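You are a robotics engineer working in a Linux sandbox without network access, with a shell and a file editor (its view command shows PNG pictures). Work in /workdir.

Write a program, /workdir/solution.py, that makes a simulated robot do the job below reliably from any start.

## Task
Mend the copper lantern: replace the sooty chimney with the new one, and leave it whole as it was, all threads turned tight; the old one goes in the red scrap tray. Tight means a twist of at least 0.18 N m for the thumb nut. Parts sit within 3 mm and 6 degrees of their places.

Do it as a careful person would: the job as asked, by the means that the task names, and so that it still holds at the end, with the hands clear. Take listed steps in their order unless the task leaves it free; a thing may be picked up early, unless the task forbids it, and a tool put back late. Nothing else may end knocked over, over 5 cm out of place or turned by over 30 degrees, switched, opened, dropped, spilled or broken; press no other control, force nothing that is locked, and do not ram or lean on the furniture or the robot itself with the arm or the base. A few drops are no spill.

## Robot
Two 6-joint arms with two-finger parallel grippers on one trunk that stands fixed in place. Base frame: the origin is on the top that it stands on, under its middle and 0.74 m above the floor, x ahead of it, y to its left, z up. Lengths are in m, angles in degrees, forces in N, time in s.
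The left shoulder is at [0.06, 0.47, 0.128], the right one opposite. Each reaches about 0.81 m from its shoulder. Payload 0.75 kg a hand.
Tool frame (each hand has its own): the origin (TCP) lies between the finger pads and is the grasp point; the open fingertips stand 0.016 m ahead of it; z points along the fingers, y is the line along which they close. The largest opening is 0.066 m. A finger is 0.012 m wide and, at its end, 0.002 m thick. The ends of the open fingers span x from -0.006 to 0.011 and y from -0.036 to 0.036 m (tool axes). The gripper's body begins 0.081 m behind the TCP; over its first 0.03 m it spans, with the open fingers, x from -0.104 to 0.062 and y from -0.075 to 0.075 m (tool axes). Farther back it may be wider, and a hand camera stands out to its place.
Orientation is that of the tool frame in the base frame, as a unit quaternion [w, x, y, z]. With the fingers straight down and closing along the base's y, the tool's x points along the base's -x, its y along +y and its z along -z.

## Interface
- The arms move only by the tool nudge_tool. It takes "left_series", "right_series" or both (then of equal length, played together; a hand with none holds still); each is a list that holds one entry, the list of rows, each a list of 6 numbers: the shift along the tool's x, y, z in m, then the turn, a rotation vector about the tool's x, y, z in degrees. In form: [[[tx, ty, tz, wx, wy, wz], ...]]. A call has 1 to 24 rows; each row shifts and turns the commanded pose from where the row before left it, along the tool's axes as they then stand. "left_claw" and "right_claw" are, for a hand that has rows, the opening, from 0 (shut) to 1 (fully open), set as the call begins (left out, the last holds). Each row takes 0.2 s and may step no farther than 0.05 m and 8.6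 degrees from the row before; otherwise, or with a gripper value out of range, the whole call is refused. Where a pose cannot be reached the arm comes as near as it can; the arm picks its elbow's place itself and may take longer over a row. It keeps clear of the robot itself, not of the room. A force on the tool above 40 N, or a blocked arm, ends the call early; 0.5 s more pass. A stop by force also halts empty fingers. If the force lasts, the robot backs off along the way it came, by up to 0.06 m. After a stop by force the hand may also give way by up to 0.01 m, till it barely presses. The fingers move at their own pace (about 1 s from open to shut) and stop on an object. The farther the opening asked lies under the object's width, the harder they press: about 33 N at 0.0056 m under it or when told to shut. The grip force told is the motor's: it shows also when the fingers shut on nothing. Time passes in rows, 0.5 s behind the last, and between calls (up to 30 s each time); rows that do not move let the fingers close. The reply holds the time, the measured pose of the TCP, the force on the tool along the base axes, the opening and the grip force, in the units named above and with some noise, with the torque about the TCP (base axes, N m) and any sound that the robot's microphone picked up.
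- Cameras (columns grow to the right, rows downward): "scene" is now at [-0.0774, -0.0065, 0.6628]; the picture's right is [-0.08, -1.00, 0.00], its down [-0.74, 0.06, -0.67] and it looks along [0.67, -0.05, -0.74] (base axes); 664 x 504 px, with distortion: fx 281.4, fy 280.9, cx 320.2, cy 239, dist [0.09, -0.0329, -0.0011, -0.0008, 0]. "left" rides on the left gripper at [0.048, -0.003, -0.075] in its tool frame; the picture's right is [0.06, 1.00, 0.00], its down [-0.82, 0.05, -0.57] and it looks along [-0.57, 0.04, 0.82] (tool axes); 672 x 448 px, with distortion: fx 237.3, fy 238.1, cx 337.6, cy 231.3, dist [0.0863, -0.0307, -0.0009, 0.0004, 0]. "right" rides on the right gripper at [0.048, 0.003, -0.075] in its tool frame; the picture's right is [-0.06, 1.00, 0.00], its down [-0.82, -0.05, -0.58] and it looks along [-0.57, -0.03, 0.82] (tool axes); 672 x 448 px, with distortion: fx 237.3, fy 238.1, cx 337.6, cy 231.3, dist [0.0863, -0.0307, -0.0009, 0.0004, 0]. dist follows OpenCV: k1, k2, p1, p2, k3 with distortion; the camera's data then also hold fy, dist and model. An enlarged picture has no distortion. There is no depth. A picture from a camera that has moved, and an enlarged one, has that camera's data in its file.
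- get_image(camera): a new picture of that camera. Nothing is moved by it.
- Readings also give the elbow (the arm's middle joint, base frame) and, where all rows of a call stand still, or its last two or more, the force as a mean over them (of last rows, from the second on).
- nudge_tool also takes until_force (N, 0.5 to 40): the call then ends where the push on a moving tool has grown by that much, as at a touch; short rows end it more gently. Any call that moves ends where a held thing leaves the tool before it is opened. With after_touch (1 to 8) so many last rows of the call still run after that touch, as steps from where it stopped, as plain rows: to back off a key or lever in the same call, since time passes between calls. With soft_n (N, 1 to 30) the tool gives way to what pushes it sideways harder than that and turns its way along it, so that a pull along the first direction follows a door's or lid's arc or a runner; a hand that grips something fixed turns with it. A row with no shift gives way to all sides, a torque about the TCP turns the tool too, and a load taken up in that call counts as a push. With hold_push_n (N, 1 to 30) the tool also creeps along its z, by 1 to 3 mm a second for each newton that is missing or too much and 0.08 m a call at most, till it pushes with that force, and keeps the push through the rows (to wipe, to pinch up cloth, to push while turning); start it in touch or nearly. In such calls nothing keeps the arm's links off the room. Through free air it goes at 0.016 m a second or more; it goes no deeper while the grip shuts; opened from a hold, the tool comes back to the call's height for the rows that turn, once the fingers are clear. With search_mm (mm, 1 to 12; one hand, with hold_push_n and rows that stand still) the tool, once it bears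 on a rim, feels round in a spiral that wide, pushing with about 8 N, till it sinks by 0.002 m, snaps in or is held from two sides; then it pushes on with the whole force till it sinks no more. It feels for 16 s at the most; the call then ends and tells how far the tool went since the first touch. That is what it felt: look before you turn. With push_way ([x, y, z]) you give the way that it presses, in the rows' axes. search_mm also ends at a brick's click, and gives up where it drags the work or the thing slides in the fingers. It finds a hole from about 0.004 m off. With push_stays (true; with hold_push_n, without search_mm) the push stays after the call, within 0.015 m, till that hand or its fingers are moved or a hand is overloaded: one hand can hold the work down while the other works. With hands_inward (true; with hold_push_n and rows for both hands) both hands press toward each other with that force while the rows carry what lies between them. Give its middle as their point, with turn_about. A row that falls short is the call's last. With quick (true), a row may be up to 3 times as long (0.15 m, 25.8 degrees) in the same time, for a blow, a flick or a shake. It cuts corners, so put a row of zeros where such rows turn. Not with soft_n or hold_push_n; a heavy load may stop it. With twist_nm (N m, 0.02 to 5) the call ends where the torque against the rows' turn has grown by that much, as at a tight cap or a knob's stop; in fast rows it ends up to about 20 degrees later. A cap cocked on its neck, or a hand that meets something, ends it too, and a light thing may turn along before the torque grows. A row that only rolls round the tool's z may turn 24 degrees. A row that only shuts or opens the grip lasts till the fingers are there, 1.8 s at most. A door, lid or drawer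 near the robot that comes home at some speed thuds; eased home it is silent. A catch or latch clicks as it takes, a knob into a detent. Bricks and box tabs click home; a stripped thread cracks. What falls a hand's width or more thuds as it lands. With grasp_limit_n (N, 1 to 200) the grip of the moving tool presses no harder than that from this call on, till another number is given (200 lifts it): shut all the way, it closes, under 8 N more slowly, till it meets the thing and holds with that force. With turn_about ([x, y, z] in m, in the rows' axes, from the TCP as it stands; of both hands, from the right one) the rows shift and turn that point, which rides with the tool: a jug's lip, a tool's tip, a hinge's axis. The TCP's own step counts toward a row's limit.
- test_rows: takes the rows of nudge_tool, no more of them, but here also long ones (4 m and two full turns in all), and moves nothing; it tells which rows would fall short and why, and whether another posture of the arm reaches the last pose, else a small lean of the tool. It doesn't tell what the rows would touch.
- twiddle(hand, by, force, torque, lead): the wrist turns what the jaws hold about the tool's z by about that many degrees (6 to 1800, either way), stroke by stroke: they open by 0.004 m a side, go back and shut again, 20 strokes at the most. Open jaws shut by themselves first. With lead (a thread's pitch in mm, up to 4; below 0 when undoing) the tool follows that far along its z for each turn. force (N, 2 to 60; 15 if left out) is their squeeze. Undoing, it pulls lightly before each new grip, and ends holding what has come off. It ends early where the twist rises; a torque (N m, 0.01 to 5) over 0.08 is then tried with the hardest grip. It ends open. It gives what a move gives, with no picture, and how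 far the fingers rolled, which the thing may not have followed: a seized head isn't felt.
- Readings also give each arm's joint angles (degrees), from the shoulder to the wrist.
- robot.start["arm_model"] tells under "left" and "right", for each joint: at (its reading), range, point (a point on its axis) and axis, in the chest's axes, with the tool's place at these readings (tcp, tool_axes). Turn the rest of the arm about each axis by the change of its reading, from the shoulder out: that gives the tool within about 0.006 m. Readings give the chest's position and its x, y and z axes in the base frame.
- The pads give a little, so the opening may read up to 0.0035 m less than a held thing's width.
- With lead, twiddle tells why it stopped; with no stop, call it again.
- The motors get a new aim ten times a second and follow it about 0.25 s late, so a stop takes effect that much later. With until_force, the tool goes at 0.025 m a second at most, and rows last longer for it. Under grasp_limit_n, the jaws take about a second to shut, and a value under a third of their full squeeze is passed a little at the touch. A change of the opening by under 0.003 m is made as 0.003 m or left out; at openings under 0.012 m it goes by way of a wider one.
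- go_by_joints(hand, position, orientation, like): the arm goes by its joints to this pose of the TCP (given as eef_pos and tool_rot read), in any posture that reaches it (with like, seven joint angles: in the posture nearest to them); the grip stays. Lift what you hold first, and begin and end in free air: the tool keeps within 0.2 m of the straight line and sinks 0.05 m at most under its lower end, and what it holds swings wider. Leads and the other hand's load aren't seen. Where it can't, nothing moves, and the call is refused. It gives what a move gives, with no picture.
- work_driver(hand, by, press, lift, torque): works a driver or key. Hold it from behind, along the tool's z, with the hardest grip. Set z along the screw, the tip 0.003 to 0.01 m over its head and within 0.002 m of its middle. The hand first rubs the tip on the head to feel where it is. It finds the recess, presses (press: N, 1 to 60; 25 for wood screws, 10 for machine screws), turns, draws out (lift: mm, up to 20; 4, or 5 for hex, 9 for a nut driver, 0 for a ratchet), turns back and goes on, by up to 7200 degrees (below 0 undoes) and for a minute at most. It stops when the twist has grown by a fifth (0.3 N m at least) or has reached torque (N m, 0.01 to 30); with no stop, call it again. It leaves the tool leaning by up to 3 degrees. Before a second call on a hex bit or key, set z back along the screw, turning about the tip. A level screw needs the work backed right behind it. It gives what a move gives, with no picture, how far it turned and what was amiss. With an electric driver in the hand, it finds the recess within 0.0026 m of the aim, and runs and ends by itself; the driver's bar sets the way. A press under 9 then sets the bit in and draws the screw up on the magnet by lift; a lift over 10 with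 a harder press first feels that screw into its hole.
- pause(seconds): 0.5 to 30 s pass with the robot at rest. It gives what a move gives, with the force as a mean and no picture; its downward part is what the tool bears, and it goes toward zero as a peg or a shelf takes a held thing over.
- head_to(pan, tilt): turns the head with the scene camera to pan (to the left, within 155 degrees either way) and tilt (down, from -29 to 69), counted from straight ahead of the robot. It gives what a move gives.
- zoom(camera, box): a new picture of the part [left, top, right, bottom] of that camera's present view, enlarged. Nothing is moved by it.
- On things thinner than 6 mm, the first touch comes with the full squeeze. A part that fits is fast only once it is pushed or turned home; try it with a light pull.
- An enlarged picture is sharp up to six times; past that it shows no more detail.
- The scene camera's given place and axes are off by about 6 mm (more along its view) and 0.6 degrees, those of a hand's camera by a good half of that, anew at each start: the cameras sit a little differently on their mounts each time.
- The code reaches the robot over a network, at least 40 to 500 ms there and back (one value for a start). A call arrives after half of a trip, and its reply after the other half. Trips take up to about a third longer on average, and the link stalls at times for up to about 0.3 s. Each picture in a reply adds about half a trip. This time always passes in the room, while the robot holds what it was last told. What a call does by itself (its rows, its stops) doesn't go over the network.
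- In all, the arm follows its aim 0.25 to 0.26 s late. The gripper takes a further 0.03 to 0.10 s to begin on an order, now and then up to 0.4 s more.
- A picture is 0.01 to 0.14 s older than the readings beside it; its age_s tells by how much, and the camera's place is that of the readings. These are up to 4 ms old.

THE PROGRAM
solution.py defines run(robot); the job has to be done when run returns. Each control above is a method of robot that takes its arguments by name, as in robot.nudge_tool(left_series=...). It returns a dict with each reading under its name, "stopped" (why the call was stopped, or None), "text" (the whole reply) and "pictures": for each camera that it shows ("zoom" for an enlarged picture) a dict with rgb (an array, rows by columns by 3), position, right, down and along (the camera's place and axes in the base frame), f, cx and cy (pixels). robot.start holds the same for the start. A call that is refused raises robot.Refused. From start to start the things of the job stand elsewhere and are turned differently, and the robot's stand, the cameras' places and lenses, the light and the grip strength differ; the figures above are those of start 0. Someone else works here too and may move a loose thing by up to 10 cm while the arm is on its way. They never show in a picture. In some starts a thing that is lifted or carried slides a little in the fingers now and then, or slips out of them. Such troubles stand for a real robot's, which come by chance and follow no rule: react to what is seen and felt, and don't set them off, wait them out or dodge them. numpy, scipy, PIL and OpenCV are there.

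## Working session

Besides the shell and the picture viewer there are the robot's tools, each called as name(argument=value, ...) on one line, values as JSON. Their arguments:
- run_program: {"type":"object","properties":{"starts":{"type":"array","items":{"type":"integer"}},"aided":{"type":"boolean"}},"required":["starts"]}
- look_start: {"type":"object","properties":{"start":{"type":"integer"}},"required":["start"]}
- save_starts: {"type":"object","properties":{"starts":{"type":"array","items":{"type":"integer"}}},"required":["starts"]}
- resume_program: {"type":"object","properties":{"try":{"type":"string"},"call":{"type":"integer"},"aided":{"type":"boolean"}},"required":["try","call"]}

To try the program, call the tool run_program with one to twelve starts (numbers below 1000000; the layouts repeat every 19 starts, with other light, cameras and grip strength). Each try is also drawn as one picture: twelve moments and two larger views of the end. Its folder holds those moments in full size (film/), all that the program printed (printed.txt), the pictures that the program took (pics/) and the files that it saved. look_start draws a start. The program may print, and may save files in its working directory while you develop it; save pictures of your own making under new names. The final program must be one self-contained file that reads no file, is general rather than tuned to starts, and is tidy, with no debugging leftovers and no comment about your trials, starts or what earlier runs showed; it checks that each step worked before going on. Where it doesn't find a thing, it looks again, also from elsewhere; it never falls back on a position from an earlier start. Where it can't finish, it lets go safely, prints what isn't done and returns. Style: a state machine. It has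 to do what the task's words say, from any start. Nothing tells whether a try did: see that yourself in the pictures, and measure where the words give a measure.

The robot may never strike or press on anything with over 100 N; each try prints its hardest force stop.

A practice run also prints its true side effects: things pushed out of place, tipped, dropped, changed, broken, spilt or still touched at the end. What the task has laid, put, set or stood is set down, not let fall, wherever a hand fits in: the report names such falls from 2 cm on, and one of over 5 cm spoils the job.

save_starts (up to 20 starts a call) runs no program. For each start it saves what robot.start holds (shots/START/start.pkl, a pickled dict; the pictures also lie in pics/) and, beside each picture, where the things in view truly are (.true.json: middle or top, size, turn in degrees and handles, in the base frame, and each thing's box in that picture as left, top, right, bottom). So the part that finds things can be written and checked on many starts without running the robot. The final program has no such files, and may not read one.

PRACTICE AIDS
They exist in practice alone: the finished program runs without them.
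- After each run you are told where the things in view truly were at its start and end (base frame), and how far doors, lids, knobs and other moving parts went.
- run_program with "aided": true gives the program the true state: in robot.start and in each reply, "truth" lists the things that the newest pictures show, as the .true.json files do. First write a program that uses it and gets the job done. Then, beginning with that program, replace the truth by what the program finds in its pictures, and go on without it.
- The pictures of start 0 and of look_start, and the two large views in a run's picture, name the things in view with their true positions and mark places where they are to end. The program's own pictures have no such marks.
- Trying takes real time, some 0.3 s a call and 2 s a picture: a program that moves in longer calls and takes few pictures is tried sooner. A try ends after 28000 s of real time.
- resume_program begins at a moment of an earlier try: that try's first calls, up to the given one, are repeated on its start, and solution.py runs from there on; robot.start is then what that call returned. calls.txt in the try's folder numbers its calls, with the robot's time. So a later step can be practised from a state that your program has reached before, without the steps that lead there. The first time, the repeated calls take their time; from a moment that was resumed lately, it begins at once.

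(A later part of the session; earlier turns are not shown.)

```bash
cd /workdir && cat src/a_geom.py src/b_shapes.py src/c_vision.py
```

```text
"""Mends the copper lantern: takes it apart, scraps the sooty chimney, fits the new one and builds it up again."""
from collections import Counter
from enum import Enum, auto
from functools import lru_cache

import cv2
import numpy as np
from scipy.sparse.csgraph import dijkstra
from scipy.spatial import ConvexHull, cKDTree
from scipy.spatial.transform import Rotation

MM = 0.001
DEG = np.pi / 180
UP = np.array([0.0, 0.0, 1.0])
FLAT = np.array([1.0, 1.0, 0.0])


# ----------------------------------------------------------------------------
# Poses (4 x 4 matrices; m and radians)
# ----------------------------------------------------------------------------

def rot(vector):
    return cv2.Rodrigues(np.array(vector, float))[0]


def rotvec(matrix):
    return Rotation.from_matrix(matrix[:3, :3]).as_rotvec()


def pose(place=(0, 0, 0), axes=None):
    T = np.eye(4)
    T[:3, 3] = place
    if axes is not None:
        T[:3, :3] = axes[:3, :3]
    return T


def inv(T):
    return pose(-T[:3, :3].T @ T[:3, 3], T[:3, :3].T)


def apply(T, points):
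    return np.asarray(points, float) @ T[:3, :3].T + T[:3, 3]


def shifted(T, by):
    return pose(T[:3, 3] + by, T)


def norm(vector):
    return float(np.linalg.norm(vector))


def unit(vectors):
    return vectors / np.maximum(np.linalg.norm(vectors, axis=-1, keepdims=True), 1e-12)


def wrap(angle, period=2 * np.pi):
    return (angle + period / 2) % period - period / 2


def bearing(vector):
    return float(np.arctan2(vector[1], vector[0]))


def tilt(T):
    return float(np.arccos(np.clip(T[2, 2], -1, 1)))


def upright(place, yaw=0.0):
    return pose(place, rot(UP * yaw))


def fingers_down(yaw, lean=0.0):
    """Tool axes with the camera facing along yaw and the fingers leaning that way from straight down."""
    return rot(UP * yaw) @ rot([0, -lean, 0]) @ np.diag([-1.0, 1.0, -1.0])


def gap(start, end):
    """The shift and the turn, in the base's axes, that lead from one pose to another."""
    return np.r_[end[:3, 3] - start[:3, 3], rotvec(end[:3, :3] @ start[:3, :3].T)]


def between(start, end, share):
    way = share * gap(start, end)
    return pose(start[:3, 3] + way[:3], rot(way[3:]) @ start[:3, :3])


def grid(length, width, pitch):
    """Level points all over a rectangle around the origin."""
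    xs, ys = (np.linspace(-size / 2, size / 2, round(size / pitch) + 1) for size in (length, width))
    return np.array([[x, y, 0.0] for x in xs for y in ys])
from a_geom import *
# ----------------------------------------------------------------------------
# Shapes of the things (mm; each has its origin in the middle of its underside)
# ----------------------------------------------------------------------------

FAR = 0.04


def circle(radius, z, x=0.0, sides=32):
    a = np.arange(sides) * 2 * np.pi / sides
    return np.stack([x + radius * np.cos(a), radius * np.sin(a), np.full(sides, float(z))], 1)


def oblong(length, width, radius, z):
    corners = circle(radius / np.cos(np.pi / 16), z, sides=16) @ rot(UP * np.pi / 16)
    return corners + np.sign(corners) * [length / 2 - radius, width / 2 - radius, 0]


def rim(radius, z, x=0.0, sides=32):
    points = circle(radius, z, x, sides)
    return np.vstack([points, points[:1]]), UP if z else -UP


def lathe(profile, x=0.0, sides=32):
    return np.vstack([circle(radius, z, x, sides) for radius, z in profile])


def block(length, width, bottom, top, x=0.0, y=0.0):
    return np.array([[x + i * length / 2, y + j * width / 2, z] for i in (-1, 1) for j in (-1, 1) for z in (bottom, top)])


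def hoop(radius, wire, z):
    section = circle(wire, 0, radius, 10)
    cuts = [section @ rot([0, k * np.pi / 6, 0]).T + [0, 0, z] for k in range(13)]
    return [np.vstack(pair) for pair in zip(cuts, cuts[1:])]


class Shape:
    """Convex solids, lines on their faces (each with its face's normal), and masks: solids without useful edges."""

    def __init__(self, solids, lines=(), masks=(), crease=40):
        self.solids = [points * MM for points in (*solids, *masks)]
        self.hulls, edges = [], []
        for k, points in enumerate(self.solids):
            hull = ConvexHull(points)
            middle = hull.points.mean(0)
            planes = hull.equations[np.unique(hull.equations.round(5), axis=0, return_index=True)[1]]
            self.hulls.append((middle, np.linalg.norm(hull.points - middle, axis=1).max(), planes))
            for i, neighbours in enumerate(hull.neighbors):
                for j in neighbours[neighbours > i]:
                    n0, n1 = hull.equations[i, :3], hull.equations[j, :3]
                    if n0 @ n1 < 0.99999:
                        a, b = np.intersect1d(hull.simplices[i], hull.simplices[j])
                        shown = k < len(solids)
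                        edges.append((hull.points[a], hull.points[b], n0 * shown, n1 * shown, n0 @ n1 < np.cos(crease * DEG)))
        for points, normal in lines:
            edges += [(a * MM, b * MM, normal, normal, True) for a, b in zip(points, points[1:])]
        self.a, self.b, self.n0, self.n1, self.sharp = (np.array(column) for column in zip(*edges))
        points = np.vstack([np.linspace(a, b, int(norm(b - a) / (5 * MM)) + 2) for a, b in zip(self.a, self.b)])
        points = points[np.argsort(-np.linalg.norm(points - points.mean(0), axis=1))]
        self.top = points[:, 2].max()
        self.middle = (points.min(0) + points.max(0)) / 2
        self.radius = np.linalg.norm(points - self.middle, axis=1).max()
        self.points = points[np.unique((points / (5 * MM)).round(), axis=0, return_index=True)[1]]

    def resting(self, axes):
        """The pose in which the shape, turned to these axes, touches down with its middle over the origin."""
        return pose(-axes @ self.middle * FLAT - (np.vstack(self.solids) @ axes[2]).min() * UP, axes)

    def distance(self, points):
        """How far, at least, the nearest of these points lies outside the shape."""
        least = FAR
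        for middle, radius, planes in self.hulls:
            near = points[np.linalg.norm(points - middle, axis=1) < radius + least]
            if len(near):
                least = min(least, (near @ planes[:, :3].T + planes[:, 3]).max(1).min())
        return least

    def outline(self, eye):
        """The ends of the edges that show from eye (in the shape's frame)."""
        front0 = np.einsum("ij,ij->i", self.n0, eye - self.a) > 0
        front1 = np.einsum("ij,ij->i", self.n1, eye - self.a) > 0
        shown = (front0 != front1) | (self.sharp & front0)
        return self.a[shown], self.b[shown]

    def hides(self, eye, points, grow):
        """Which of the points lie behind this shape, grown by that much."""
        hidden = np.zeros(len(points), bool)
        rays = points - eye
        ways = unit(rays)
        for middle, radius, planes in self.hulls:
            near = np.flatnonzero(np.linalg.norm(np.cross(ways, middle - eye), axis=1) < radius + 2 * abs(grow))
            height = planes[:, :3] @ eye + planes[:, 3] - grow
            rate = rays[near] @ planes[:, :3].T
            at = -height / np.where(np.abs(rate) < 1e-12, 1e-12, rate)
            enters = np.where(rate < 0, at, 0).max(1, initial=0)
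            leaves = np.where(rate >= 0, at, 1).min(1, initial=1)
            hidden[near[enters < leaves]] = True
        return hidden


ROD_X = 50
FOOT = Shape([lathe([(65, 0), (66, 4), (62.7, 30), (58.1, 38)], sides=48), lathe([(22.2, 38), (22.2, 48)])]
             + [lathe([(2.7, 38), (2.87, 176.8), (2.2, 178)], x, 16) for x in (-ROD_X, ROD_X)],
             [rim(17.7, 48)], [lathe([(7, 38), (7, 48), (3, 58)], sides=8)], crease=45)
CHIMNEY = Shape([lathe([(15.85, 0), (15.85, 72)])], [rim(12.7, z) for z in (0, 72)])
GLOBE = Shape([lathe([(28.4, 0), (28.4, 90)])], [rim(24, z) for z in (0, 90)])
COWL = Shape([lathe([(29.5, 6), (29.5, 9), (21.9, 11.9)], sides=40),
              lathe([(21.9, 11.9), (22, 29.3), (19, 37), (3, 40)], sides=40)], [], [lathe([(22.5, 0), (22.5, 6)], sides=16)])
YOKE = Shape([np.vstack([block(124, 19.9, 0.5, 4.5), block(123, 18.9, 0, 5)])],
             [rim(3.6, 5, x, 20) for x in (-ROD_X, ROD_X)], hoop(12.5, 3.3, 20), crease=60)
NUT = Shape([lathe([(6.5, 0), (6.5, 5)], sides=12), lathe([(13, 5), (13, 15)], sides=12)],
            [rim(3.2, z, sides=12) for z in (0, 15)])

FINGER_EDGE = np.array([[12.7, 10.9, -5], [8.4, 1.6, 16], [8.4, -0.15, 16], [-1.5, -0.15, 16], [-16.6, 4.2, -26]])
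FINGER_BODY = [np.vstack([FINGER_EDGE, [[-1.5, 1.6, 16], [16, 3, -20], [16, 18, -20], [-28, 7, -58], [-28, 36, -58], [16, 7, -58], [16, 36, -58]]]),
               np.array([[x, y, z] for x, z in ((16, -20), (25, -28), (31, -42), (30, -66), (0, -66)) for y in (4, 36)], float)]
FINGER_EDGES = {side: Shape([], [(FINGER_EDGE * [1, side, 1], np.array([1.0, 0, 0]))]) for side in (-1, 1)}
FINGERS = {side: Shape([points * [1, side, 1] for points in FINGER_BODY]) for side in (-1, 1)}
PALM = Shape([block(72, 150, -111, -81), block(104, 56, -135, -81, -52), block(30, 28, -110, -66, 47), block(70, 66, -225, -111)])
FOREARM = Shape([block(50, 56, 0, 320), block(72, 48, 190, 270, 11)])
TRAY_WALL = [oblong(130 - 2 * inset, 100 - 2 * inset, 10.5 - inset, z) for inset, z in ((0, 3), (0, 24), (2.6, 24.5), (2.6, 3))]
TRAY = Shape([np.vstack([oblong(125, 95, 8, 0), TRAY_WALL[0]])], [(np.vstack([ring, ring[:1]]), UP) for ring in TRAY_WALL[1:3]],
             [np.vstack([ring[[k - 1, k]] for ring in TRAY_WALL]) for k in range(16)], crease=120)
MAST = Shape([lathe([(55, 0), (55, 60)], sides=12), lathe([(35, 60), (35, 600)], sides=8)])
ARM_BASE = Shape([lathe([(125, 0), (125, 25)], sides=8), lathe([(80, 25), (80, 80), (50, 170)], sides=8)])
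BOARD_SIZE = np.array([620, 330]) * MM
BOARD = Shape([block(*BOARD_SIZE / MM, -1, 0)])
from b_shapes import *
# ----------------------------------------------------------------------------
# Seeing: shapes are fitted to the edges in a picture
# ----------------------------------------------------------------------------

class View:
    """A picture without distortion, and the pose of its camera (x right, y down, z along)."""

    def __init__(self, picture):
        rgb = np.ascontiguousarray(picture["rgb"], np.uint8)
        self.f, self.centre = float(picture["f"]), np.array([picture["cx"], picture["cy"]], float)
        if picture.get("dist") is not None:
            lens = np.array([[self.f, 0, self.centre[0]], [0, picture["fy"], self.centre[1]], [0, 0, 1]])
            plain = lens.copy()
            plain[1, 1] = self.f
            rgb = cv2.undistort(rgb, lens, np.array(picture["dist"], float), None, plain)
        axes = np.array([picture["right"], picture["down"], picture["along"]], float).T
        self.pose = pose(picture["position"], Rotation.from_matrix(axes).as_matrix())
        self.rgb = rgb
        self.size = np.array(rgb.shape[1::-1])
        level = np.log(cv2.GaussianBlur(rgb.astype(np.float32), (0, 0), 0.9) + 20)
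        r, g, b = cv2.split(level)
        self.tones = cv2.merge([(r + g + b) / 3, 1.5 * (r - g), (r + g) / 2 - b])

    def project(self, points):
        local = apply(inv(self.pose), points)
        return self.f * local[..., :2] / np.maximum(local[..., 2:], 1e-4) + self.centre

    def on_level(self, pixels, z):
        """Where the rays through these pixels meet the level plane at height z."""
        flat = (np.asarray(pixels, float) - self.centre) / self.f
        rays = np.concatenate([flat, np.ones(flat.shape[:-1] + (1,))], -1) @ self.pose[:3, :3].T
        return self.pose[:3, 3] + rays * (z - self.pose[2, 3]) / np.minimum(rays[..., 2:], -1e-3)

    def shows(self, points, border=4):
        pixels = self.project(points)
        return np.all((pixels > border) & (pixels < self.size - 1 - border), -1)

    def tone_at(self, points):
        columns, rows = self.project(points[self.shows(points)]).astype(int).T
        return np.median(self.tones[rows, columns], 0)

    def silhouette(self, things):
        mask = np.zeros(self.size[::-1], np.uint8)
        for shape, T in things:
            for points in shape.solids:
                pixels = np.clip(self.project(apply(T, points)), -9999, 9999).round().astype(np.int32)
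                cv2.fillConvexPoly(mask, cv2.convexHull(pixels), 1)
        return mask

    def match(self, likeness, shape, T):
        """Slides a shape on its level to where likeness is high within its silhouette and low around it."""
        inside = cv2.morphologyEx(self.silhouette([(shape, T)]), cv2.MORPH_OPEN, np.ones((3, 3)))
        if not inside.any():
            return 0.0, T
        reach = int(np.sqrt(inside.sum()) / 2) + 2
        around = cv2.dilate(inside, np.ones((reach | 1, reach | 1))) - inside
        x, y, w, h = cv2.boundingRect(around | inside)
        template = (inside / inside.sum() - around / max(around.sum(), 1))[y:y + h, x:x + w].astype(np.float32)
        window = np.pad(likeness, reach)[y:y + h + 2 * reach, x:x + w + 2 * reach]
        _, score, _, corner = cv2.minMaxLoc(cv2.matchTemplate(window, template, cv2.TM_CCORR))
        place = self.on_level(self.project(T[:3, 3]) + corner - reach, T[2, 3])
        return score, pose(place, T)

    def edge_points(self, things, others=(), spacing=5.0):
        """Points on the visible edges of things, a list of (shape, pose), with the edges' directions."""
        eye = self.pose[:3, 3]
        points, ways = [], []
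        for shape, T in things:
            a, b = (apply(T, ends) for ends in shape.outline(apply(inv(T), eye)))
            length = np.minimum(np.linalg.norm(self.project(a) - self.project(b), axis=1), 1500)
            total = np.cumsum(length)
            marks = np.arange(spacing / 2, total[-1] if len(total) else 0, spacing)
            k = np.searchsorted(total, marks)
            points.append(b[k] + (a[k] - b[k]) * ((total[k] - marks) / length[k])[:, None])
            ways.append(unit(b[k] - a[k]))
        points, ways = np.vstack(points), np.vstack(ways)
        keep = self.shows(points)
        points, ways = points[keep], ways[keep]
        for group, grow in ((things, -0.1 * MM), (others, 0.7 * MM)):
            for shape, T in group:
                keep = ~shape.hides(apply(inv(T), eye), apply(inv(T), points), grow)
                points, ways = points[keep], ways[keep]
        return points, ways

    def normals(self, points, ways):
        pixels = self.project(points)
        along = unit(self.project(points + 0.1 * MM * ways) - pixels)
        return pixels, along[:, ::-1] * [1, -1]

    def steps_across(self, pixels, normals, reach):
        """For each pixel, the offsets along its normal and the strengths of the tone steps there."""
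        offsets = np.arange(-reach - 2, reach + 3, dtype=float)
        grid = pixels[:, None] + normals[:, None] * offsets[None, :, None]
        side = (normals[:, ::-1] * [1, -1])[:, None]
        tones = sum(cv2.remap(self.tones, (grid + k * side).astype(np.float32), None, cv2.INTER_LINEAR,
                              borderMode=cv2.BORDER_REPLICATE) for k in (-2, 0, 2)) / 3
        slope = np.linalg.norm(tones[:, 2:] - tones[:, :-2], axis=2) / 2
        before, here, after = slope[:, :-2], slope[:, 1:-1], slope[:, 2:]
        peak = (here >= before) & (here > after) & (here > 0.012)
        fine = np.clip(0.5 * (before - after) / np.minimum(before - 2 * here + after, -1e-9), -0.5, 0.5)
        return offsets[2:-2] + fine, np.where(peak, here / (here + 0.03), 0)

    def best_shifts(self, pixels, normals, reach, count):
        """The shifts in the picture, up to reach pixels, that lay these edge pixels best on the picture's edges."""
        scale = int(np.clip(reach // 20, 2, 4))
        small = cv2.resize(self.tones, None, fx=1 / scale, fy=1 / scale, interpolation=cv2.INTER_AREA)
        gx, gy = cv2.Sobel(small, -1, 1, 0, scale=1 / 8), cv2.Sobel(small, -1, 0, 1, scale=1 / 8)
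        xx, yy, xy = (gx * gx).sum(2), (gy * gy).sum(2), (gx * gy).sum(2)
        field = cv2.GaussianBlur(cv2.merge([xx - yy, 2 * xy]) / (xx + yy + 0.03 ** 2)[..., None], (0, 0), 1.0)
        r = int(reach // scale) + 1
        field = np.pad(field, ((r, r), (r, r), (0, 0)))
        score = np.zeros((2 * r + 1, 2 * r + 1), np.float32)
        cells = np.clip(((pixels + 0.5) // scale).astype(int), 0, np.array(small.shape[1::-1]) - 1)
        for (u, v), (nx, ny) in zip(cells, normals):
            patch = field[v:v + 2 * r + 1, u:u + 2 * r + 1]
            score += patch[..., 0] * (nx * nx - ny * ny) + patch[..., 1] * (2 * nx * ny)
        peaks = np.argwhere(score >= cv2.dilate(score, np.ones((5, 5))))
        peaks = peaks[np.argsort(-score[peaks[:, 0], peaks[:, 1]])[:count]]
        return (peaks[:, ::-1] - r) * float(scale)

    def refine(self, things, others, frame, spread, move, widths):
        """Improves move, a shift and turn of things in the axes of frame; gives it with the share of edges met."""
        share, count = 0.0, 0
        for width in widths:
            M = frame @ pose(move[:3], rot(move[3:])) @ inv(frame)
            points, ways = self.edge_points([(shape, M @ T) for shape, T in things], others)
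            count = len(points)
            if count < 12:
                return move, 0.0, count
            pixels, normals = self.normals(points, ways)
            offsets, strength = self.steps_across(pixels, normals, int(2.5 * width + 1))
            rate = self.rates(apply(inv(M @ frame), points), frame, move)
            rate = np.einsum("ik,ikj->ij", normals, rate)
            step = np.zeros(6)
            for sigma in width * np.array([1.0, 0.85, 0.7, 0.6]):
                likely = strength * np.exp(-0.5 * ((offsets - (rate @ step)[:, None]) / sigma) ** 2)
                total = likely.sum(1) + 1e-9
                aim = (likely * offsets).sum(1) / total
                weight = total / (total + 0.15) / (2 * sigma) ** 2
                normal = rate.T @ (rate * weight[:, None]) + np.diag(spread ** -2.0)
                step = np.linalg.solve(normal, rate.T @ (weight * aim) - move * spread ** -2.0)
            move = move + step
            miss = (offsets - (rate @ step)[:, None]) / 1.5
            share = float((np.minimum(strength / 0.45, 1) * np.exp(-0.5 * miss ** 2)).max(1).mean())
        return move, share, count

    def rates(self, local, frame, move):
        """How the pixels of these points change with each of the six numbers of move."""
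        def pixels(m):
            return self.project(apply(frame @ pose(m[:3], rot(m[3:])), local))
        now = pixels(move)
        return np.stack([(pixels(move + 1e-5 * e) - now) / 1e-5 for e in np.eye(6)], -1)

    def fit(self, things, others, frame, spread, search=0.0, guesses=3):
        """Moves things as one body onto the picture's edges.

        spread is how far they may shift along (m) and turn about (rad) the axes of frame; search is how far
        off (m) they may be across the view. Gives the motion and the share of their edges that were found.
        """
        spread = np.maximum(np.array(spread, float), 1e-6)
        starts = [np.zeros(6)]
        points, ways = self.edge_points(things, others)
        if len(points) < 12:
            return np.eye(4), 0.0
        if search:
            depth = np.median(apply(inv(self.pose), points)[:, 2])
            rate = self.rates(apply(inv(frame), points), frame, starts[0]).reshape(-1, 6)
            normal = rate.T @ rate / len(points) + np.diag(spread ** -2.0) * 25
            for shift in self.best_shifts(*self.normals(points, ways), min(search * self.f / depth, 250), guesses):
                if norm(shift) > 4:
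                    starts.append(np.linalg.solve(normal, rate.T @ np.tile(shift, len(points)) / len(points)))
        tries = [self.refine(things, others, frame, spread, move, (7, 4, 2.5, 1.6)) for move in starts]
        move = max(tries, key=lambda t: t[1] * min(1.0, 1.5 * t[2] / len(points)))[0]
        move, share, _ = self.refine(things, others, frame, spread, move, (2.0, 1.3, 1.1))
        return frame @ pose(move[:3], rot(move[3:])) @ inv(frame), share


class Camera:
    def __init__(self, robot, name):
        self.robot, self.name = robot, name
        self.lens, self.error = View(robot.start["pictures"][name]), np.zeros(3)

    def picture(self, points, margin, lens=None):
        """An enlarged picture that takes in these points."""
        lens = lens or self.lens
        points = np.vstack([points + margin * way for way in np.vstack([np.eye(3), -np.eye(3)])])
        pixels = (lens.project(points) - lens.centre) * 1.04 + lens.centre
        middle = (pixels.min(0) + pixels.max(0)) / 2
        low = np.clip(np.minimum(pixels.min(0), middle - [60, 40]), [70, 0], lens.size - [190, 80])
        high = np.clip(pixels.max(0), low + [120, 80], lens.size - [70, 0])
        view = View(self.robot.zoom(camera=self.name, box=[int(x) for x in (*low, *high)])["pictures"]["zoom"])
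        view.pose = shifted(view.pose, self.error)
        return view
```

```bash
cd /workdir && cat src/d_arm.py src/e_world.py
```

```text
from c_vision import *
# ----------------------------------------------------------------------------
# The arms
# ----------------------------------------------------------------------------

JOINTS = [0, 1, 3, 4, 5, 6]
WIDEST = 66 * MM
LEAST_ELBOW = 20 * DEG
USUAL_SAG = np.radians([0, 1.0, 0.9, 0, -0.1, 0])

# How far the joints may truly be off their readings (variances): throughout, and from posture to posture.
LASTING_ERROR = np.diag(np.radians([0, 0.6, 0.7, 2.5, 2.2, 1.7]) ** 2)
PASSING_ERROR = np.diag(np.radians([0, 0.15, 0.15, 0.4, 0.4, 0.4]) ** 2)


class Trouble(Exception):
    """A step did not work out."""


class Chain:
    """The kinematics of one arm whose joints are off their readings by offsets."""

    def __init__(self, start, name):
        model, chest = start["arm_model"][name], np.array(start["chest position"])
        self.rest, self.offsets = np.radians(model["at"])[JOINTS], np.zeros(6)
        self.low, self.high = (np.radians(model["range"])[JOINTS] + [2 * DEG, -2 * DEG]).T
        self.low[2] = LEAST_ELBOW
        self.points = np.array(model["point"])[JOINTS] + chest
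        self.axes = unit(np.array(model["axis"])[JOINTS])
        self.tool = pose(model["tcp"] + chest, Rotation.from_matrix(np.array(model["tool_axes"]).T).as_matrix())
        self.shoulder, elbow, wrist = self.points[[1, 2, 4]]
        self.lengths = norm(elbow - self.shoulder), norm(wrist - elbow)
        self.wrist = apply(inv(self.tool), wrist)
        self.zero = self.rest[:3] - self.angles_to(wrist)

    def angles_to(self, wrist):
        way, (a, b) = wrist - self.shoulder, self.lengths
        d = norm(way)
        return np.array([self.axes[0, 2] * bearing(way),
                         np.arccos(way[2] / d) - np.arccos((a * a + d * d - b * b) / (2 * a * d)),
                         np.arccos((d * d - a * a - b * b) / (2 * a * b))])

    def links(self, joints):
        """The tool's pose, and a point on each joint's axis and its direction."""
        T, points, axes = np.eye(4), [], []
        for point, axis, angle in zip(self.points, self.axes, joints + self.offsets - self.rest):
            points.append(apply(T, point))
            axes.append(T[:3, :3] @ axis)
            turn = rot(axis * angle)
            T = T @ pose(point - turn @ point, turn)
        return T @ self.tool, np.array(points), np.array(axes)

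    def forward(self, joints):
        return self.links(joints)[0]

    def jacobian(self, joints, point=(0, 0, 0)):
        T, points, axes = self.links(joints)
        return np.vstack([np.cross(axes, apply(T, point) - points).T, axes.T])

    def spare_reach(self, target):
        return sum(self.lengths) - norm(apply(target, self.wrist) - self.shoulder)

    def inverse(self, target, like=None):
        """The joints that reach the target with the elbow up, and with the wrist bent the same way as in like; or None."""
        if not 0 < self.spare_reach(target) < 0.48:
            return None
        joints = np.r_[self.zero + self.angles_to(apply(target, self.wrist)), 0, 0, 0]
        straight, _, axes = self.links(joints - self.offsets)
        signs = np.sign(np.einsum("ij,ji->i", axes[3:], straight[:3, [2, 1, 2]]))
        joints[3:] = signs * Rotation.from_matrix(straight[:3, :3].T @ target[:3, :3]).as_euler("ZYZ")
        if abs(joints[3]) > 110 * DEG if like is None else like[4] < 0:
            joints[3:] = wrap(joints[3:] * [1, -1, 1] + [np.pi, 0, np.pi])
        joints -= self.offsets
        joints += np.linalg.lstsq(self.jacobian(joints), gap(self.forward(joints), target), rcond=1e-3)[0]
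        return joints if np.all((joints > self.low) & (joints < self.high)) else None


class Arm:
    """Drives one arm. Each joint rests within its play of aim + sag; both are learnt as it moves."""

    def __init__(self, robot, name):
        self.robot, self.name = robot, name
        self.motors, self.chain = Chain(robot.start, name), Chain(robot.start, name)
        self.take(robot.start)
        self.aim = self.joints - USUAL_SAG
        self.sag = USUAL_SAG.copy()
        self.play = np.radians([0.3, 0.55, 0.3, 0.1, 0.1, 0.3])
        self.errors = self.next_errors = np.zeros(6), LASTING_ERROR

    def take(self, reply):
        self.reply = reply
        joints = np.radians(reply[self.name + "_joint angles"])[JOINTS]
        miss = reply[self.name + "_eef_pos"] - self.motors.forward(joints)[:3, 3]
        rate = self.motors.jacobian(joints)[:3]
        self.joints = joints + rate.T @ np.linalg.solve(rate @ rate.T + 0.005 * np.eye(3), miss)
        self.read = self.motors.forward(self.joints)
        self.width, self.squeeze = reply[self.name + "_grip_width"], reply[self.name + "_gripper_force"]
        self.force = np.array(reply[self.name + "_contact_force"])
        self.torque = np.array(reply[self.name + "_wrist_torque"])

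    @property
    def tool(self):
        return self.chain.forward(self.joints)

    def correct(self, point, miss):
        """Sets the joints' offsets so that a point that rides with the tool rises and tilts by miss (a Kalman step)."""
        mean, doubt = self.errors
        rates = self.chain.jacobian(self.joints, point)[2:5]
        gain = rates.T @ np.linalg.inv(rates @ (doubt + PASSING_ERROR) @ rates.T)
        step = gain @ (miss + rates @ (self.chain.offsets - mean))
        self.chain.offsets = mean + (doubt + PASSING_ERROR) @ step
        self.next_errors = mean + doubt @ step, doubt - doubt @ gain @ rates @ doubt + 0.03 * PASSING_ERROR

    def move_on(self):
        """Keeps what the last correction in this posture says about the lasting offsets, and drops the rest."""
        self.errors = self.next_errors
        self.chain.offsets = self.errors[0]

    def joints_for(self, tool, near=True):
        joints = self.chain.inverse(tool, self.joints if near else None)
        if joints is None:
            raise Trouble("a pose is out of reach")
        return joints

    def send(self, aims, opening=None, **options):
        """Commands these joint angles, one row each."""
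        if opening is not None:
            options[self.name + "_claw"] = float(np.clip(opening / WIDEST, 0, 1))
        for first in range(0, len(aims), 24):
            batch = [self.aim] + list(aims[first:first + 24])
            poses = [self.motors.forward(joints) for joints in batch]
            steps = [inv(a) @ b for a, b in zip(poses, poses[1:])]
            options[self.name + "_series"] = [[np.r_[step[:3, 3], rotvec(step) / DEG].tolist() for step in steps]]
            self.take(self.robot.nudge_tool(**options))
            self.aim = batch[-1]
            if self.reply["stopped"]:
                self.aim = self.joints.copy()
                raise Trouble(self.reply["stopped"])
            if "out of reach" in self.reply["text"]:
                self.aim = self.joints - self.sag
                raise Trouble("the arm fell short of a pose")

    def jump(self, joints):
        """Commands a posture that is close by outright, so that the aim is known whatever it was."""
        read = self.motors.forward(joints)
        x, y, z, w = Rotation.from_matrix(read[:3, :3]).as_quat()
        self.take(self.robot.go_by_joints(hand=self.name, position=read[:3, 3].tolist(), orientation=[w, x, y, z],
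                                          like=np.insert(joints / DEG, 2, 0).tolist()))
        self.aim, self.sag = joints, USUAL_SAG.copy()

    def learn(self, before):
        moved, lag = self.joints - before, self.joints - self.aim
        share = 0.0 if abs(moved).max() > 5 * DEG else 0.35
        for j in range(6):
            way = np.sign(moved[j]) if abs(moved[j]) > 0.12 * DEG else np.sign(self.sag[j] - lag[j])
            extra = way * (self.sag[j] - lag[j]) - self.play[j]
            if abs(moved[j]) > 0.12 * DEG or extra > 0:
                self.sag[j] -= 0.7 * (1 - share) * way * extra
                self.play[j] = np.clip(self.play[j] + 0.7 * share * extra, 0, 2 * DEG)

    def follow(self, track, **options):
        """Leads the joints along a track of close postures, each aimed at from the far side of its play."""
        before = last = self.joints
        aims = [self.aim]
        for joints in track:
            way = np.sign(joints - last)
            aims.append(np.where(abs(joints - last) > 1e-6, joints - self.sag + way * self.play, aims[-1]))
            last = joints
        self.send(aims[1:], **options)
        self.learn(before)

    def sweep(self, joints, speed=0.035, **options):
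        """Goes to a posture, all joints together. Rows cannot lead through a straight wrist, so it jumps past that."""
        start, way = self.joints, joints - self.joints
        if start[4] * joints[4] < 0:
            before, after = np.clip((abs(start[4]) + np.array([-8, 8]) * DEG) / abs(way[4]), 0, 1)
            self.sweep(start + before * way, speed, **options)
            self.jump(start + after * way)
            way = joints - self.joints
        rates = [self.chain.jacobian(self.joints + part * way) @ way for part in np.linspace(0, 1, 5)]
        rows = max(max(norm(rate[:3]) / speed, norm(rate[3:]) / (6.5 * DEG)) for rate in rates)
        self.follow([self.joints + part * way for part in eased(rows)], **options)

    def glide(self, target, speed=0.012, **options):
        """Goes to a pose in a straight line."""
        start = self.tool
        way = gap(start, target)
        rows = max(norm(way[:3]) / speed, norm(way[3:]) / (5 * DEG))
        self.follow([self.joints_for(between(start, target, share)) for share in eased(rows)], **options)

    def inch(self, target):
        """One small move toward the target, leaving alone the joints that need not move."""
        weights = np.array([1 / (0.2 * MM)] * 2 + [1 / (0.4 * MM)] + [1 / (0.5 * DEG)] * 3)
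        jacobian = weights[:, None] * self.chain.jacobian(self.joints)
        miss = weights * gap(self.tool, target)
        free = np.ones(6, bool)
        for _ in range(2):
            step, part = np.zeros(6), jacobian[:, free]
            step[free] = np.linalg.solve(part.T @ part + np.eye(free.sum()) / (1.5 * DEG) ** 2, part.T @ miss)
            free &= np.abs(step) > 0.03 * DEG
        aim = np.where(step != 0, self.joints + step - self.sag + np.sign(step) * self.play, self.aim)
        self.send([self.aim + 0.7 * (aim - self.aim), aim])

    def settle(self, target, across=0.6 * MM, along=1.0 * MM, tries=8):
        """Closes in on a pose in free air, to within these distances across and along the vertical."""
        for _ in range(tries):
            miss = gap(self.tool, target)
            if norm(miss[:2]) < across and abs(miss[2]) < along and norm(miss[3:]) < 0.8 * DEG:
                return
            before = self.joints
            if norm(miss[:3]) > 6 * MM or norm(miss[3:]) > 3 * DEG:
                self.glide(target)
            else:
                self.inch(target)
                self.learn(before)

    def relax(self, rows=2, **options):
        """Stays, with each joint's aim in the middle of its play so that the tool presses on nothing."""
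        self.send([self.joints - self.sag] * rows, **options)

    def roll(self, angle, rate=20 * DEG, **options):
        count = int(np.ceil(abs(angle) / rate))
        self.send([self.aim + np.eye(6)[5] * angle * (k + 1) / count for k in range(count)], **options)


def eased(rows):
    """Shares of a way that takes about that many rows at full speed, starting and ending gently."""
    speeds = np.r_[0.4, np.ones(max(int(np.ceil(rows - 1)), 0)), 0.5, 0.15]
    return np.cumsum(speeds) / speeds.sum()
from d_arm import *
# ----------------------------------------------------------------------------
# What is where
# ----------------------------------------------------------------------------

BOARD_TOP, TRAY_FLOOR = 10 * MM, 4 * MM
SEEN = 0.57
PINCH = pose([3 * MM, 0, 14 * MM])

# Colours as a View's tones less those of the grey board: the middle, and how far they spread.
COPPER = (-0.1, 0.80, 0.72), (0.90, 0.25, 0.25)
RED = (-0.2, 1.12, 0.48), (0.80, 0.40, 0.17)
BRASS = (0.0, 0.33, 0.87), (0.90, 0.20, 0.30)
AMBER = (0.05, 0.32, 0.70), (0.35, 0.26, 0.27)
GLASS = (0.8, -0.14, -0.08), (0.35, 0.14, 0.12)
SOOT = (-0.85, 0.28, 0.22), (0.95, 0.34, 0.24)


class Part:
    """A thing on the board.

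    A lantern part has a seat on the foot, with play mm to the sides; it is guided over the last entry mm down to that
    and is clear of it lift mm higher. Fallen over, it may rest at one of slopes (degrees). grips tells how high on it
    it is gripped and how wide it is there (mm): when it stands, and when it has fallen.
    """

    doubted, fallen, yaw = False, False, 0.0

    def __init__(self, name, shape, colour, seat=(0, 0), play=0, entry=0, lift=0, slopes=(), grips=(), squeeze=15, round_=True):
        self.name, self.shape, self.colour, self.squeeze, self.round = name, shape, colour, squeeze, round_
        self.seat = pose([seat[0] * MM, 0, seat[1] * MM])
        self.play, self.entry, self.lift = play * MM, entry * MM, lift * MM
        self.slopes, self.grips = np.radians(slopes), np.array(grips) * MM
        self.base, self.local = None, None

    @property
    def grip(self):
        return self.grips[int(self.fallen), 0]

    @property
    def width(self):
        return self.grips[int(self.fallen), 1]

    @property
    def opening(self):
        return min(max(self.width + 13 * MM, 30 * MM), WIDEST)

    @property
    def known(self):
        return self.local is not None and (self.base is None or self.base.known)

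    @property
    def pose(self):
        return self.local if self.base is None else self.base.pose @ self.local

    @property
    def points(self):
        return apply(self.pose, self.shape.points)

    def put(self, local, base=None):
        """Notes that the part has this pose on base (the foot or a hand) or stands free."""
        self.local, self.base, self.doubted = local, base, False
        if local is not None and not isinstance(base, Arm):
            self.yaw, self.fallen = bearing(local[:3, 0]), base is None and tilt(local) > 20 * DEG

    def nearest_seat(self):
        """The pose on the foot that is nearest to the noted one, of those that the part can have in its seat."""
        miss = gap(self.seat, self.local)
        if self.shape is NUT:
            return self.seat @ upright(miss[2] * UP, miss[5])
        return shifted(self.seat, np.clip(miss[:3], -self.play, self.play) * FLAT)

    def grasp(self, yaw, lean):
        """The tool's pose in the part's frame."""
        return pose([0, 0, self.grip], fingers_down(yaw, lean)) @ pose([0, 0, 10 * MM * np.sin(lean) ** 2]) @ inv(PINCH)

    def rests(self):
        """The poses in which the part can rest on a level top, with its middle over the origin."""
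        hinge = np.eye(3)[int(self.round)]
        return [self.shape.resting(rot(UP * (self.yaw + turn * DEG)) @ rot(hinge * slope)) for slope in (0, *self.slopes)
                for turn in ([0] if self.round and np.sin(slope) < 0.1 else range(-90, 270 if slope else 90, 15))]


class World:
    def __init__(self):
        self.board = None
        self.foot = Part("lantern", FOOT, COPPER, grips=[(60, 5.4)], squeeze=60, round_=False)
        self.tray = Part("scrap tray", TRAY, RED, round_=False)
        self.new, self.old = (Part(name, CHIMNEY, colour, (0, 38), play=3, entry=10, lift=26,
                                   slopes=[67, 90], grips=[(58, 30), (36, 30)])
                              for name, colour in (("new chimney", GLASS), ("sooty chimney", SOOT)))
        self.globe = Part("globe", GLOBE, AMBER, (0, 38), play=2, entry=10, lift=72,
                          slopes=[90], grips=[(70, 57), (45, 57)])
        self.cowl = Part("cowl", COWL, COPPER, (0, 122), play=3.5, entry=6, lift=6,
                         slopes=[110, 170], grips=[(20, 44), (9, 58)])
        self.yoke = Part("yoke", YOKE, BRASS, (0, 162), entry=16, lift=16,
                         slopes=[105], grips=[(3, 20), (20, 31)], squeeze=25, round_=False)
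        self.nuts = [Part("thumb nut", NUT, BRASS, (x, 167), entry=11, lift=11,
                          slopes=[38, 90, 180], grips=[(7, 25), (10, 25)], squeeze=25) for x in (-ROD_X, ROD_X)]
        self.parts = [self.foot, self.tray, self.new, self.old, self.globe, self.cowl, self.yoke] + self.nuts
        for part in self.parts[3:]:
            part.put(part.seat, self.foot)

    def group(self, base):
        """A thing with all that stands on it."""
        return [base] + [part for part in self.parts if part.base is base]

    def shapes(self, without=()):
        return [(part.shape, part.pose) for part in self.parts if part.known and part not in without]

    def inset(self, place):
        """How far a place lies within the board's edges."""
        return (BOARD_SIZE / 2 - abs(apply(inv(self.board), place)[:2])).min()

    def level(self, place):
        """The height at which a thing rests at that place."""
        return BOARD_TOP + TRAY_FLOOR if self.in_tray(place) else BOARD_TOP * (self.inset(place) > -10 * MM)

    def in_tray(self, place):
        return self.tray.known and np.all(abs(apply(inv(self.tray.pose), place)[:2]) < TRAY.points.max(0)[:2] - 8 * MM)

    @property
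    def scrapped(self):
        return self.old.known and self.old.base is None and self.in_tray(apply(self.old.pose, CHIMNEY.middle))


def clearance(movers, obstacles, floor=BOARD_TOP - 6 * MM):
    """The least distance between two lists of (shape, pose), and from the first down to the floor."""
    least = FAR
    for shape, T in movers:
        middle = apply(T, shape.middle)
        least = min(least, (shape.points @ T[2, :3]).min() + T[2, 3] - floor)
        for other, U in obstacles:
            if norm(apply(U, other.middle) - middle) < shape.radius + other.radius + least:
                least = min(least, other.distance(apply(inv(U) @ T, shape.points)),
                            shape.distance(apply(inv(T) @ U, other.points)))
    return least


def ground_plan(things):
    """A search tree of the places over which these things, a list of (shape, pose), stand."""
    points = np.vstack([apply(T, shape.points) for shape, T in things])
    return cKDTree(points[points[:, 2] < 0.22, :2])


def levelled(T, motion):
    """The pose T, moved only by the level shift and the turn about the vertical that are in motion."""
    return upright([*(motion @ T)[:2, 3], T[2, 3]], rotvec(motion)[2]) @ pose(axes=T)


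def find_board(view):
    """The pose of the board: the grey oblong with the most wood around it, or None."""
    pitch = 5 * MM
    places = (grid(1.2, 1.6, pitch) + [0.35, 0, BOARD_TOP]).reshape(241, 321, 3)
    warmth = cv2.remap(view.tones[..., 2].copy(), view.project(places).astype(np.float32), None, cv2.INTER_LINEAR)
    cells = grid(0.76, 0.76, pitch)
    found = []
    for yaw in np.arange(0, 180, 2) * DEG:
        inset = (BOARD_SIZE / 2 - abs(cells @ rot(UP * yaw))[:, :2]).min(1).reshape(153, 153)
        inside, around = (inset > 0) & (inset < 40 * MM), (inset < 0) & (inset > -20 * MM)
        score = cv2.filter2D(warmth, -1, around / around.sum() - inside / inside.sum(), borderType=cv2.BORDER_CONSTANT)
        found.append((score.max(), upright(places.reshape(-1, 3)[score.argmax()], yaw)))
    score, board = max(found, key=lambda f: f[0])
    return board if score > 0.12 else None


class Search:
    """Looks over the whole board with one camera."""

    def __init__(self, world, camera, cover=()):
        self.world, self.camera, self.cover = world, camera, list(cover)
        self.view = camera.picture(apply(world.board, BOARD.points), 70 * MM)
        self.tones = self.view.tones - self.view.tone_at(apply(world.board, grid(*BOARD_SIZE * 0.9, 20 * MM)))

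    def patches(self, part, others):
        """Where the part's colour shows, and where other things would hide it."""
        middle, spread = part.colour
        hidden = self.view.silhouette([thing for thing in others if thing[0] is not TRAY or part.colour is COPPER])
        return ((((self.tones - middle) / spread) ** 2).sum(2) < 1).astype(np.uint8) * (1 - hidden), hidden

    def misses(self, part):
        """Whether the part's place is in plain view and the part is not there."""
        coloured, hidden = self.patches(part, self.world.shapes(without=[part]) + self.cover)
        inside = self.view.silhouette([(part.shape, part.pose)])
        if (inside * hidden).sum() >= 0.4 * inside.sum() or not self.view.shows(part.points).all():
            return False
        score, T = self.view.match((coloured + 0.3 * hidden).astype(np.float32), part.shape, part.pose)
        return score < 0.2 or norm(gap(part.pose, T)[:2]) > 20 * MM

    def guesses(self, part, others):
        """Poses in which the part would explain a patch of its colour, with how well; the best first."""
        view = self.view
        coloured, hidden = self.patches(part, others)
        likeness = (coloured + 0.3 * hidden).astype(np.float32)
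        height = BOARD_TOP + min(part.shape.middle[2], 30 * MM)
        places = []
        for mask in (coloured * view.silhouette([(BOARD, self.world.board)]), coloured):
            _, _, stats, centres = cv2.connectedComponentsWithStats(cv2.morphologyEx(mask, cv2.MORPH_OPEN, np.ones((3, 3))))
            for place in view.on_level(centres[1 + np.argsort(-stats[1:, cv2.CC_STAT_AREA])[:6]], height):
                if self.world.inset(place) > -0.12 and all(norm(place - other) > 10 * MM for other in places):
                    places.append(place)
        found = [view.match(likeness, part.shape, shifted(rest, place * FLAT + self.world.level(place) * UP))
                 for place in places for rest in part.rests()]
        return sorted((f for f in found if f[0] > 0.25), key=lambda f: -f[0])

    def fit(self, view, part, T):
        """Fits a standing part, with what shows on it, from the pose T. Gives the share of edges found and the pose."""
        group = self.world.group(part)
        shown = [(part.shape, T)] + [(p.shape, T @ p.local) for p in group[1:] if p.shape is not CHIMNEY]
        spread = [8 * MM, 8 * MM, 0, 0.3 * DEG, 0.3 * DEG, 0 if part.round and abs(T[2, 2]) > 0.99 else 8 * DEG]
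        motion, share = view.fit(shown, self.world.shapes(without=group) + self.cover, pose(apply(T, part.shape.middle)), spread, 8 * MM, 1)
        return share, levelled(T, motion)

    def find(self, part):
        """Notes where the part is and gives True, if it is in sight. A known part is only sought near where it was."""
        guesses = self.guesses(part, self.world.shapes(without=self.world.group(part)) + self.cover)
        guesses = [(score, T) for score, T in guesses if not part.known or norm(gap(part.pose, T)[:2]) < 0.15]
        for _ in range(3):
            if not guesses:
                break
            best, place = guesses[0]
            here = [norm(apply(T - place, part.shape.middle)) < 30 * MM for _, T in guesses]
            view = self.camera.picture(apply(place, part.shape.points), 25 * MM)
            fits = [(score, *self.fit(view, part, T)) for (score, T), near in zip(guesses, here) if near and score > 0.75 * best]
            score, share, T = max(fits, key=lambda fit: fit[0] + fit[1])
            if part.shape is FOOT:
                turned = (upright(T[:3, 3], part.yaw + turn * DEG) for turn in range(-90, 90, 6))
                share, T = max((self.fit(view, part, guess) for guess in turned), key=lambda fit: fit[0])
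            if share > SEEN - 0.1 * (part.colour in (GLASS, AMBER) and score > 0.45):
                part.put(T)
                return True
            guesses = [guess for guess, near in zip(guesses, here) if not near]
        return False
```

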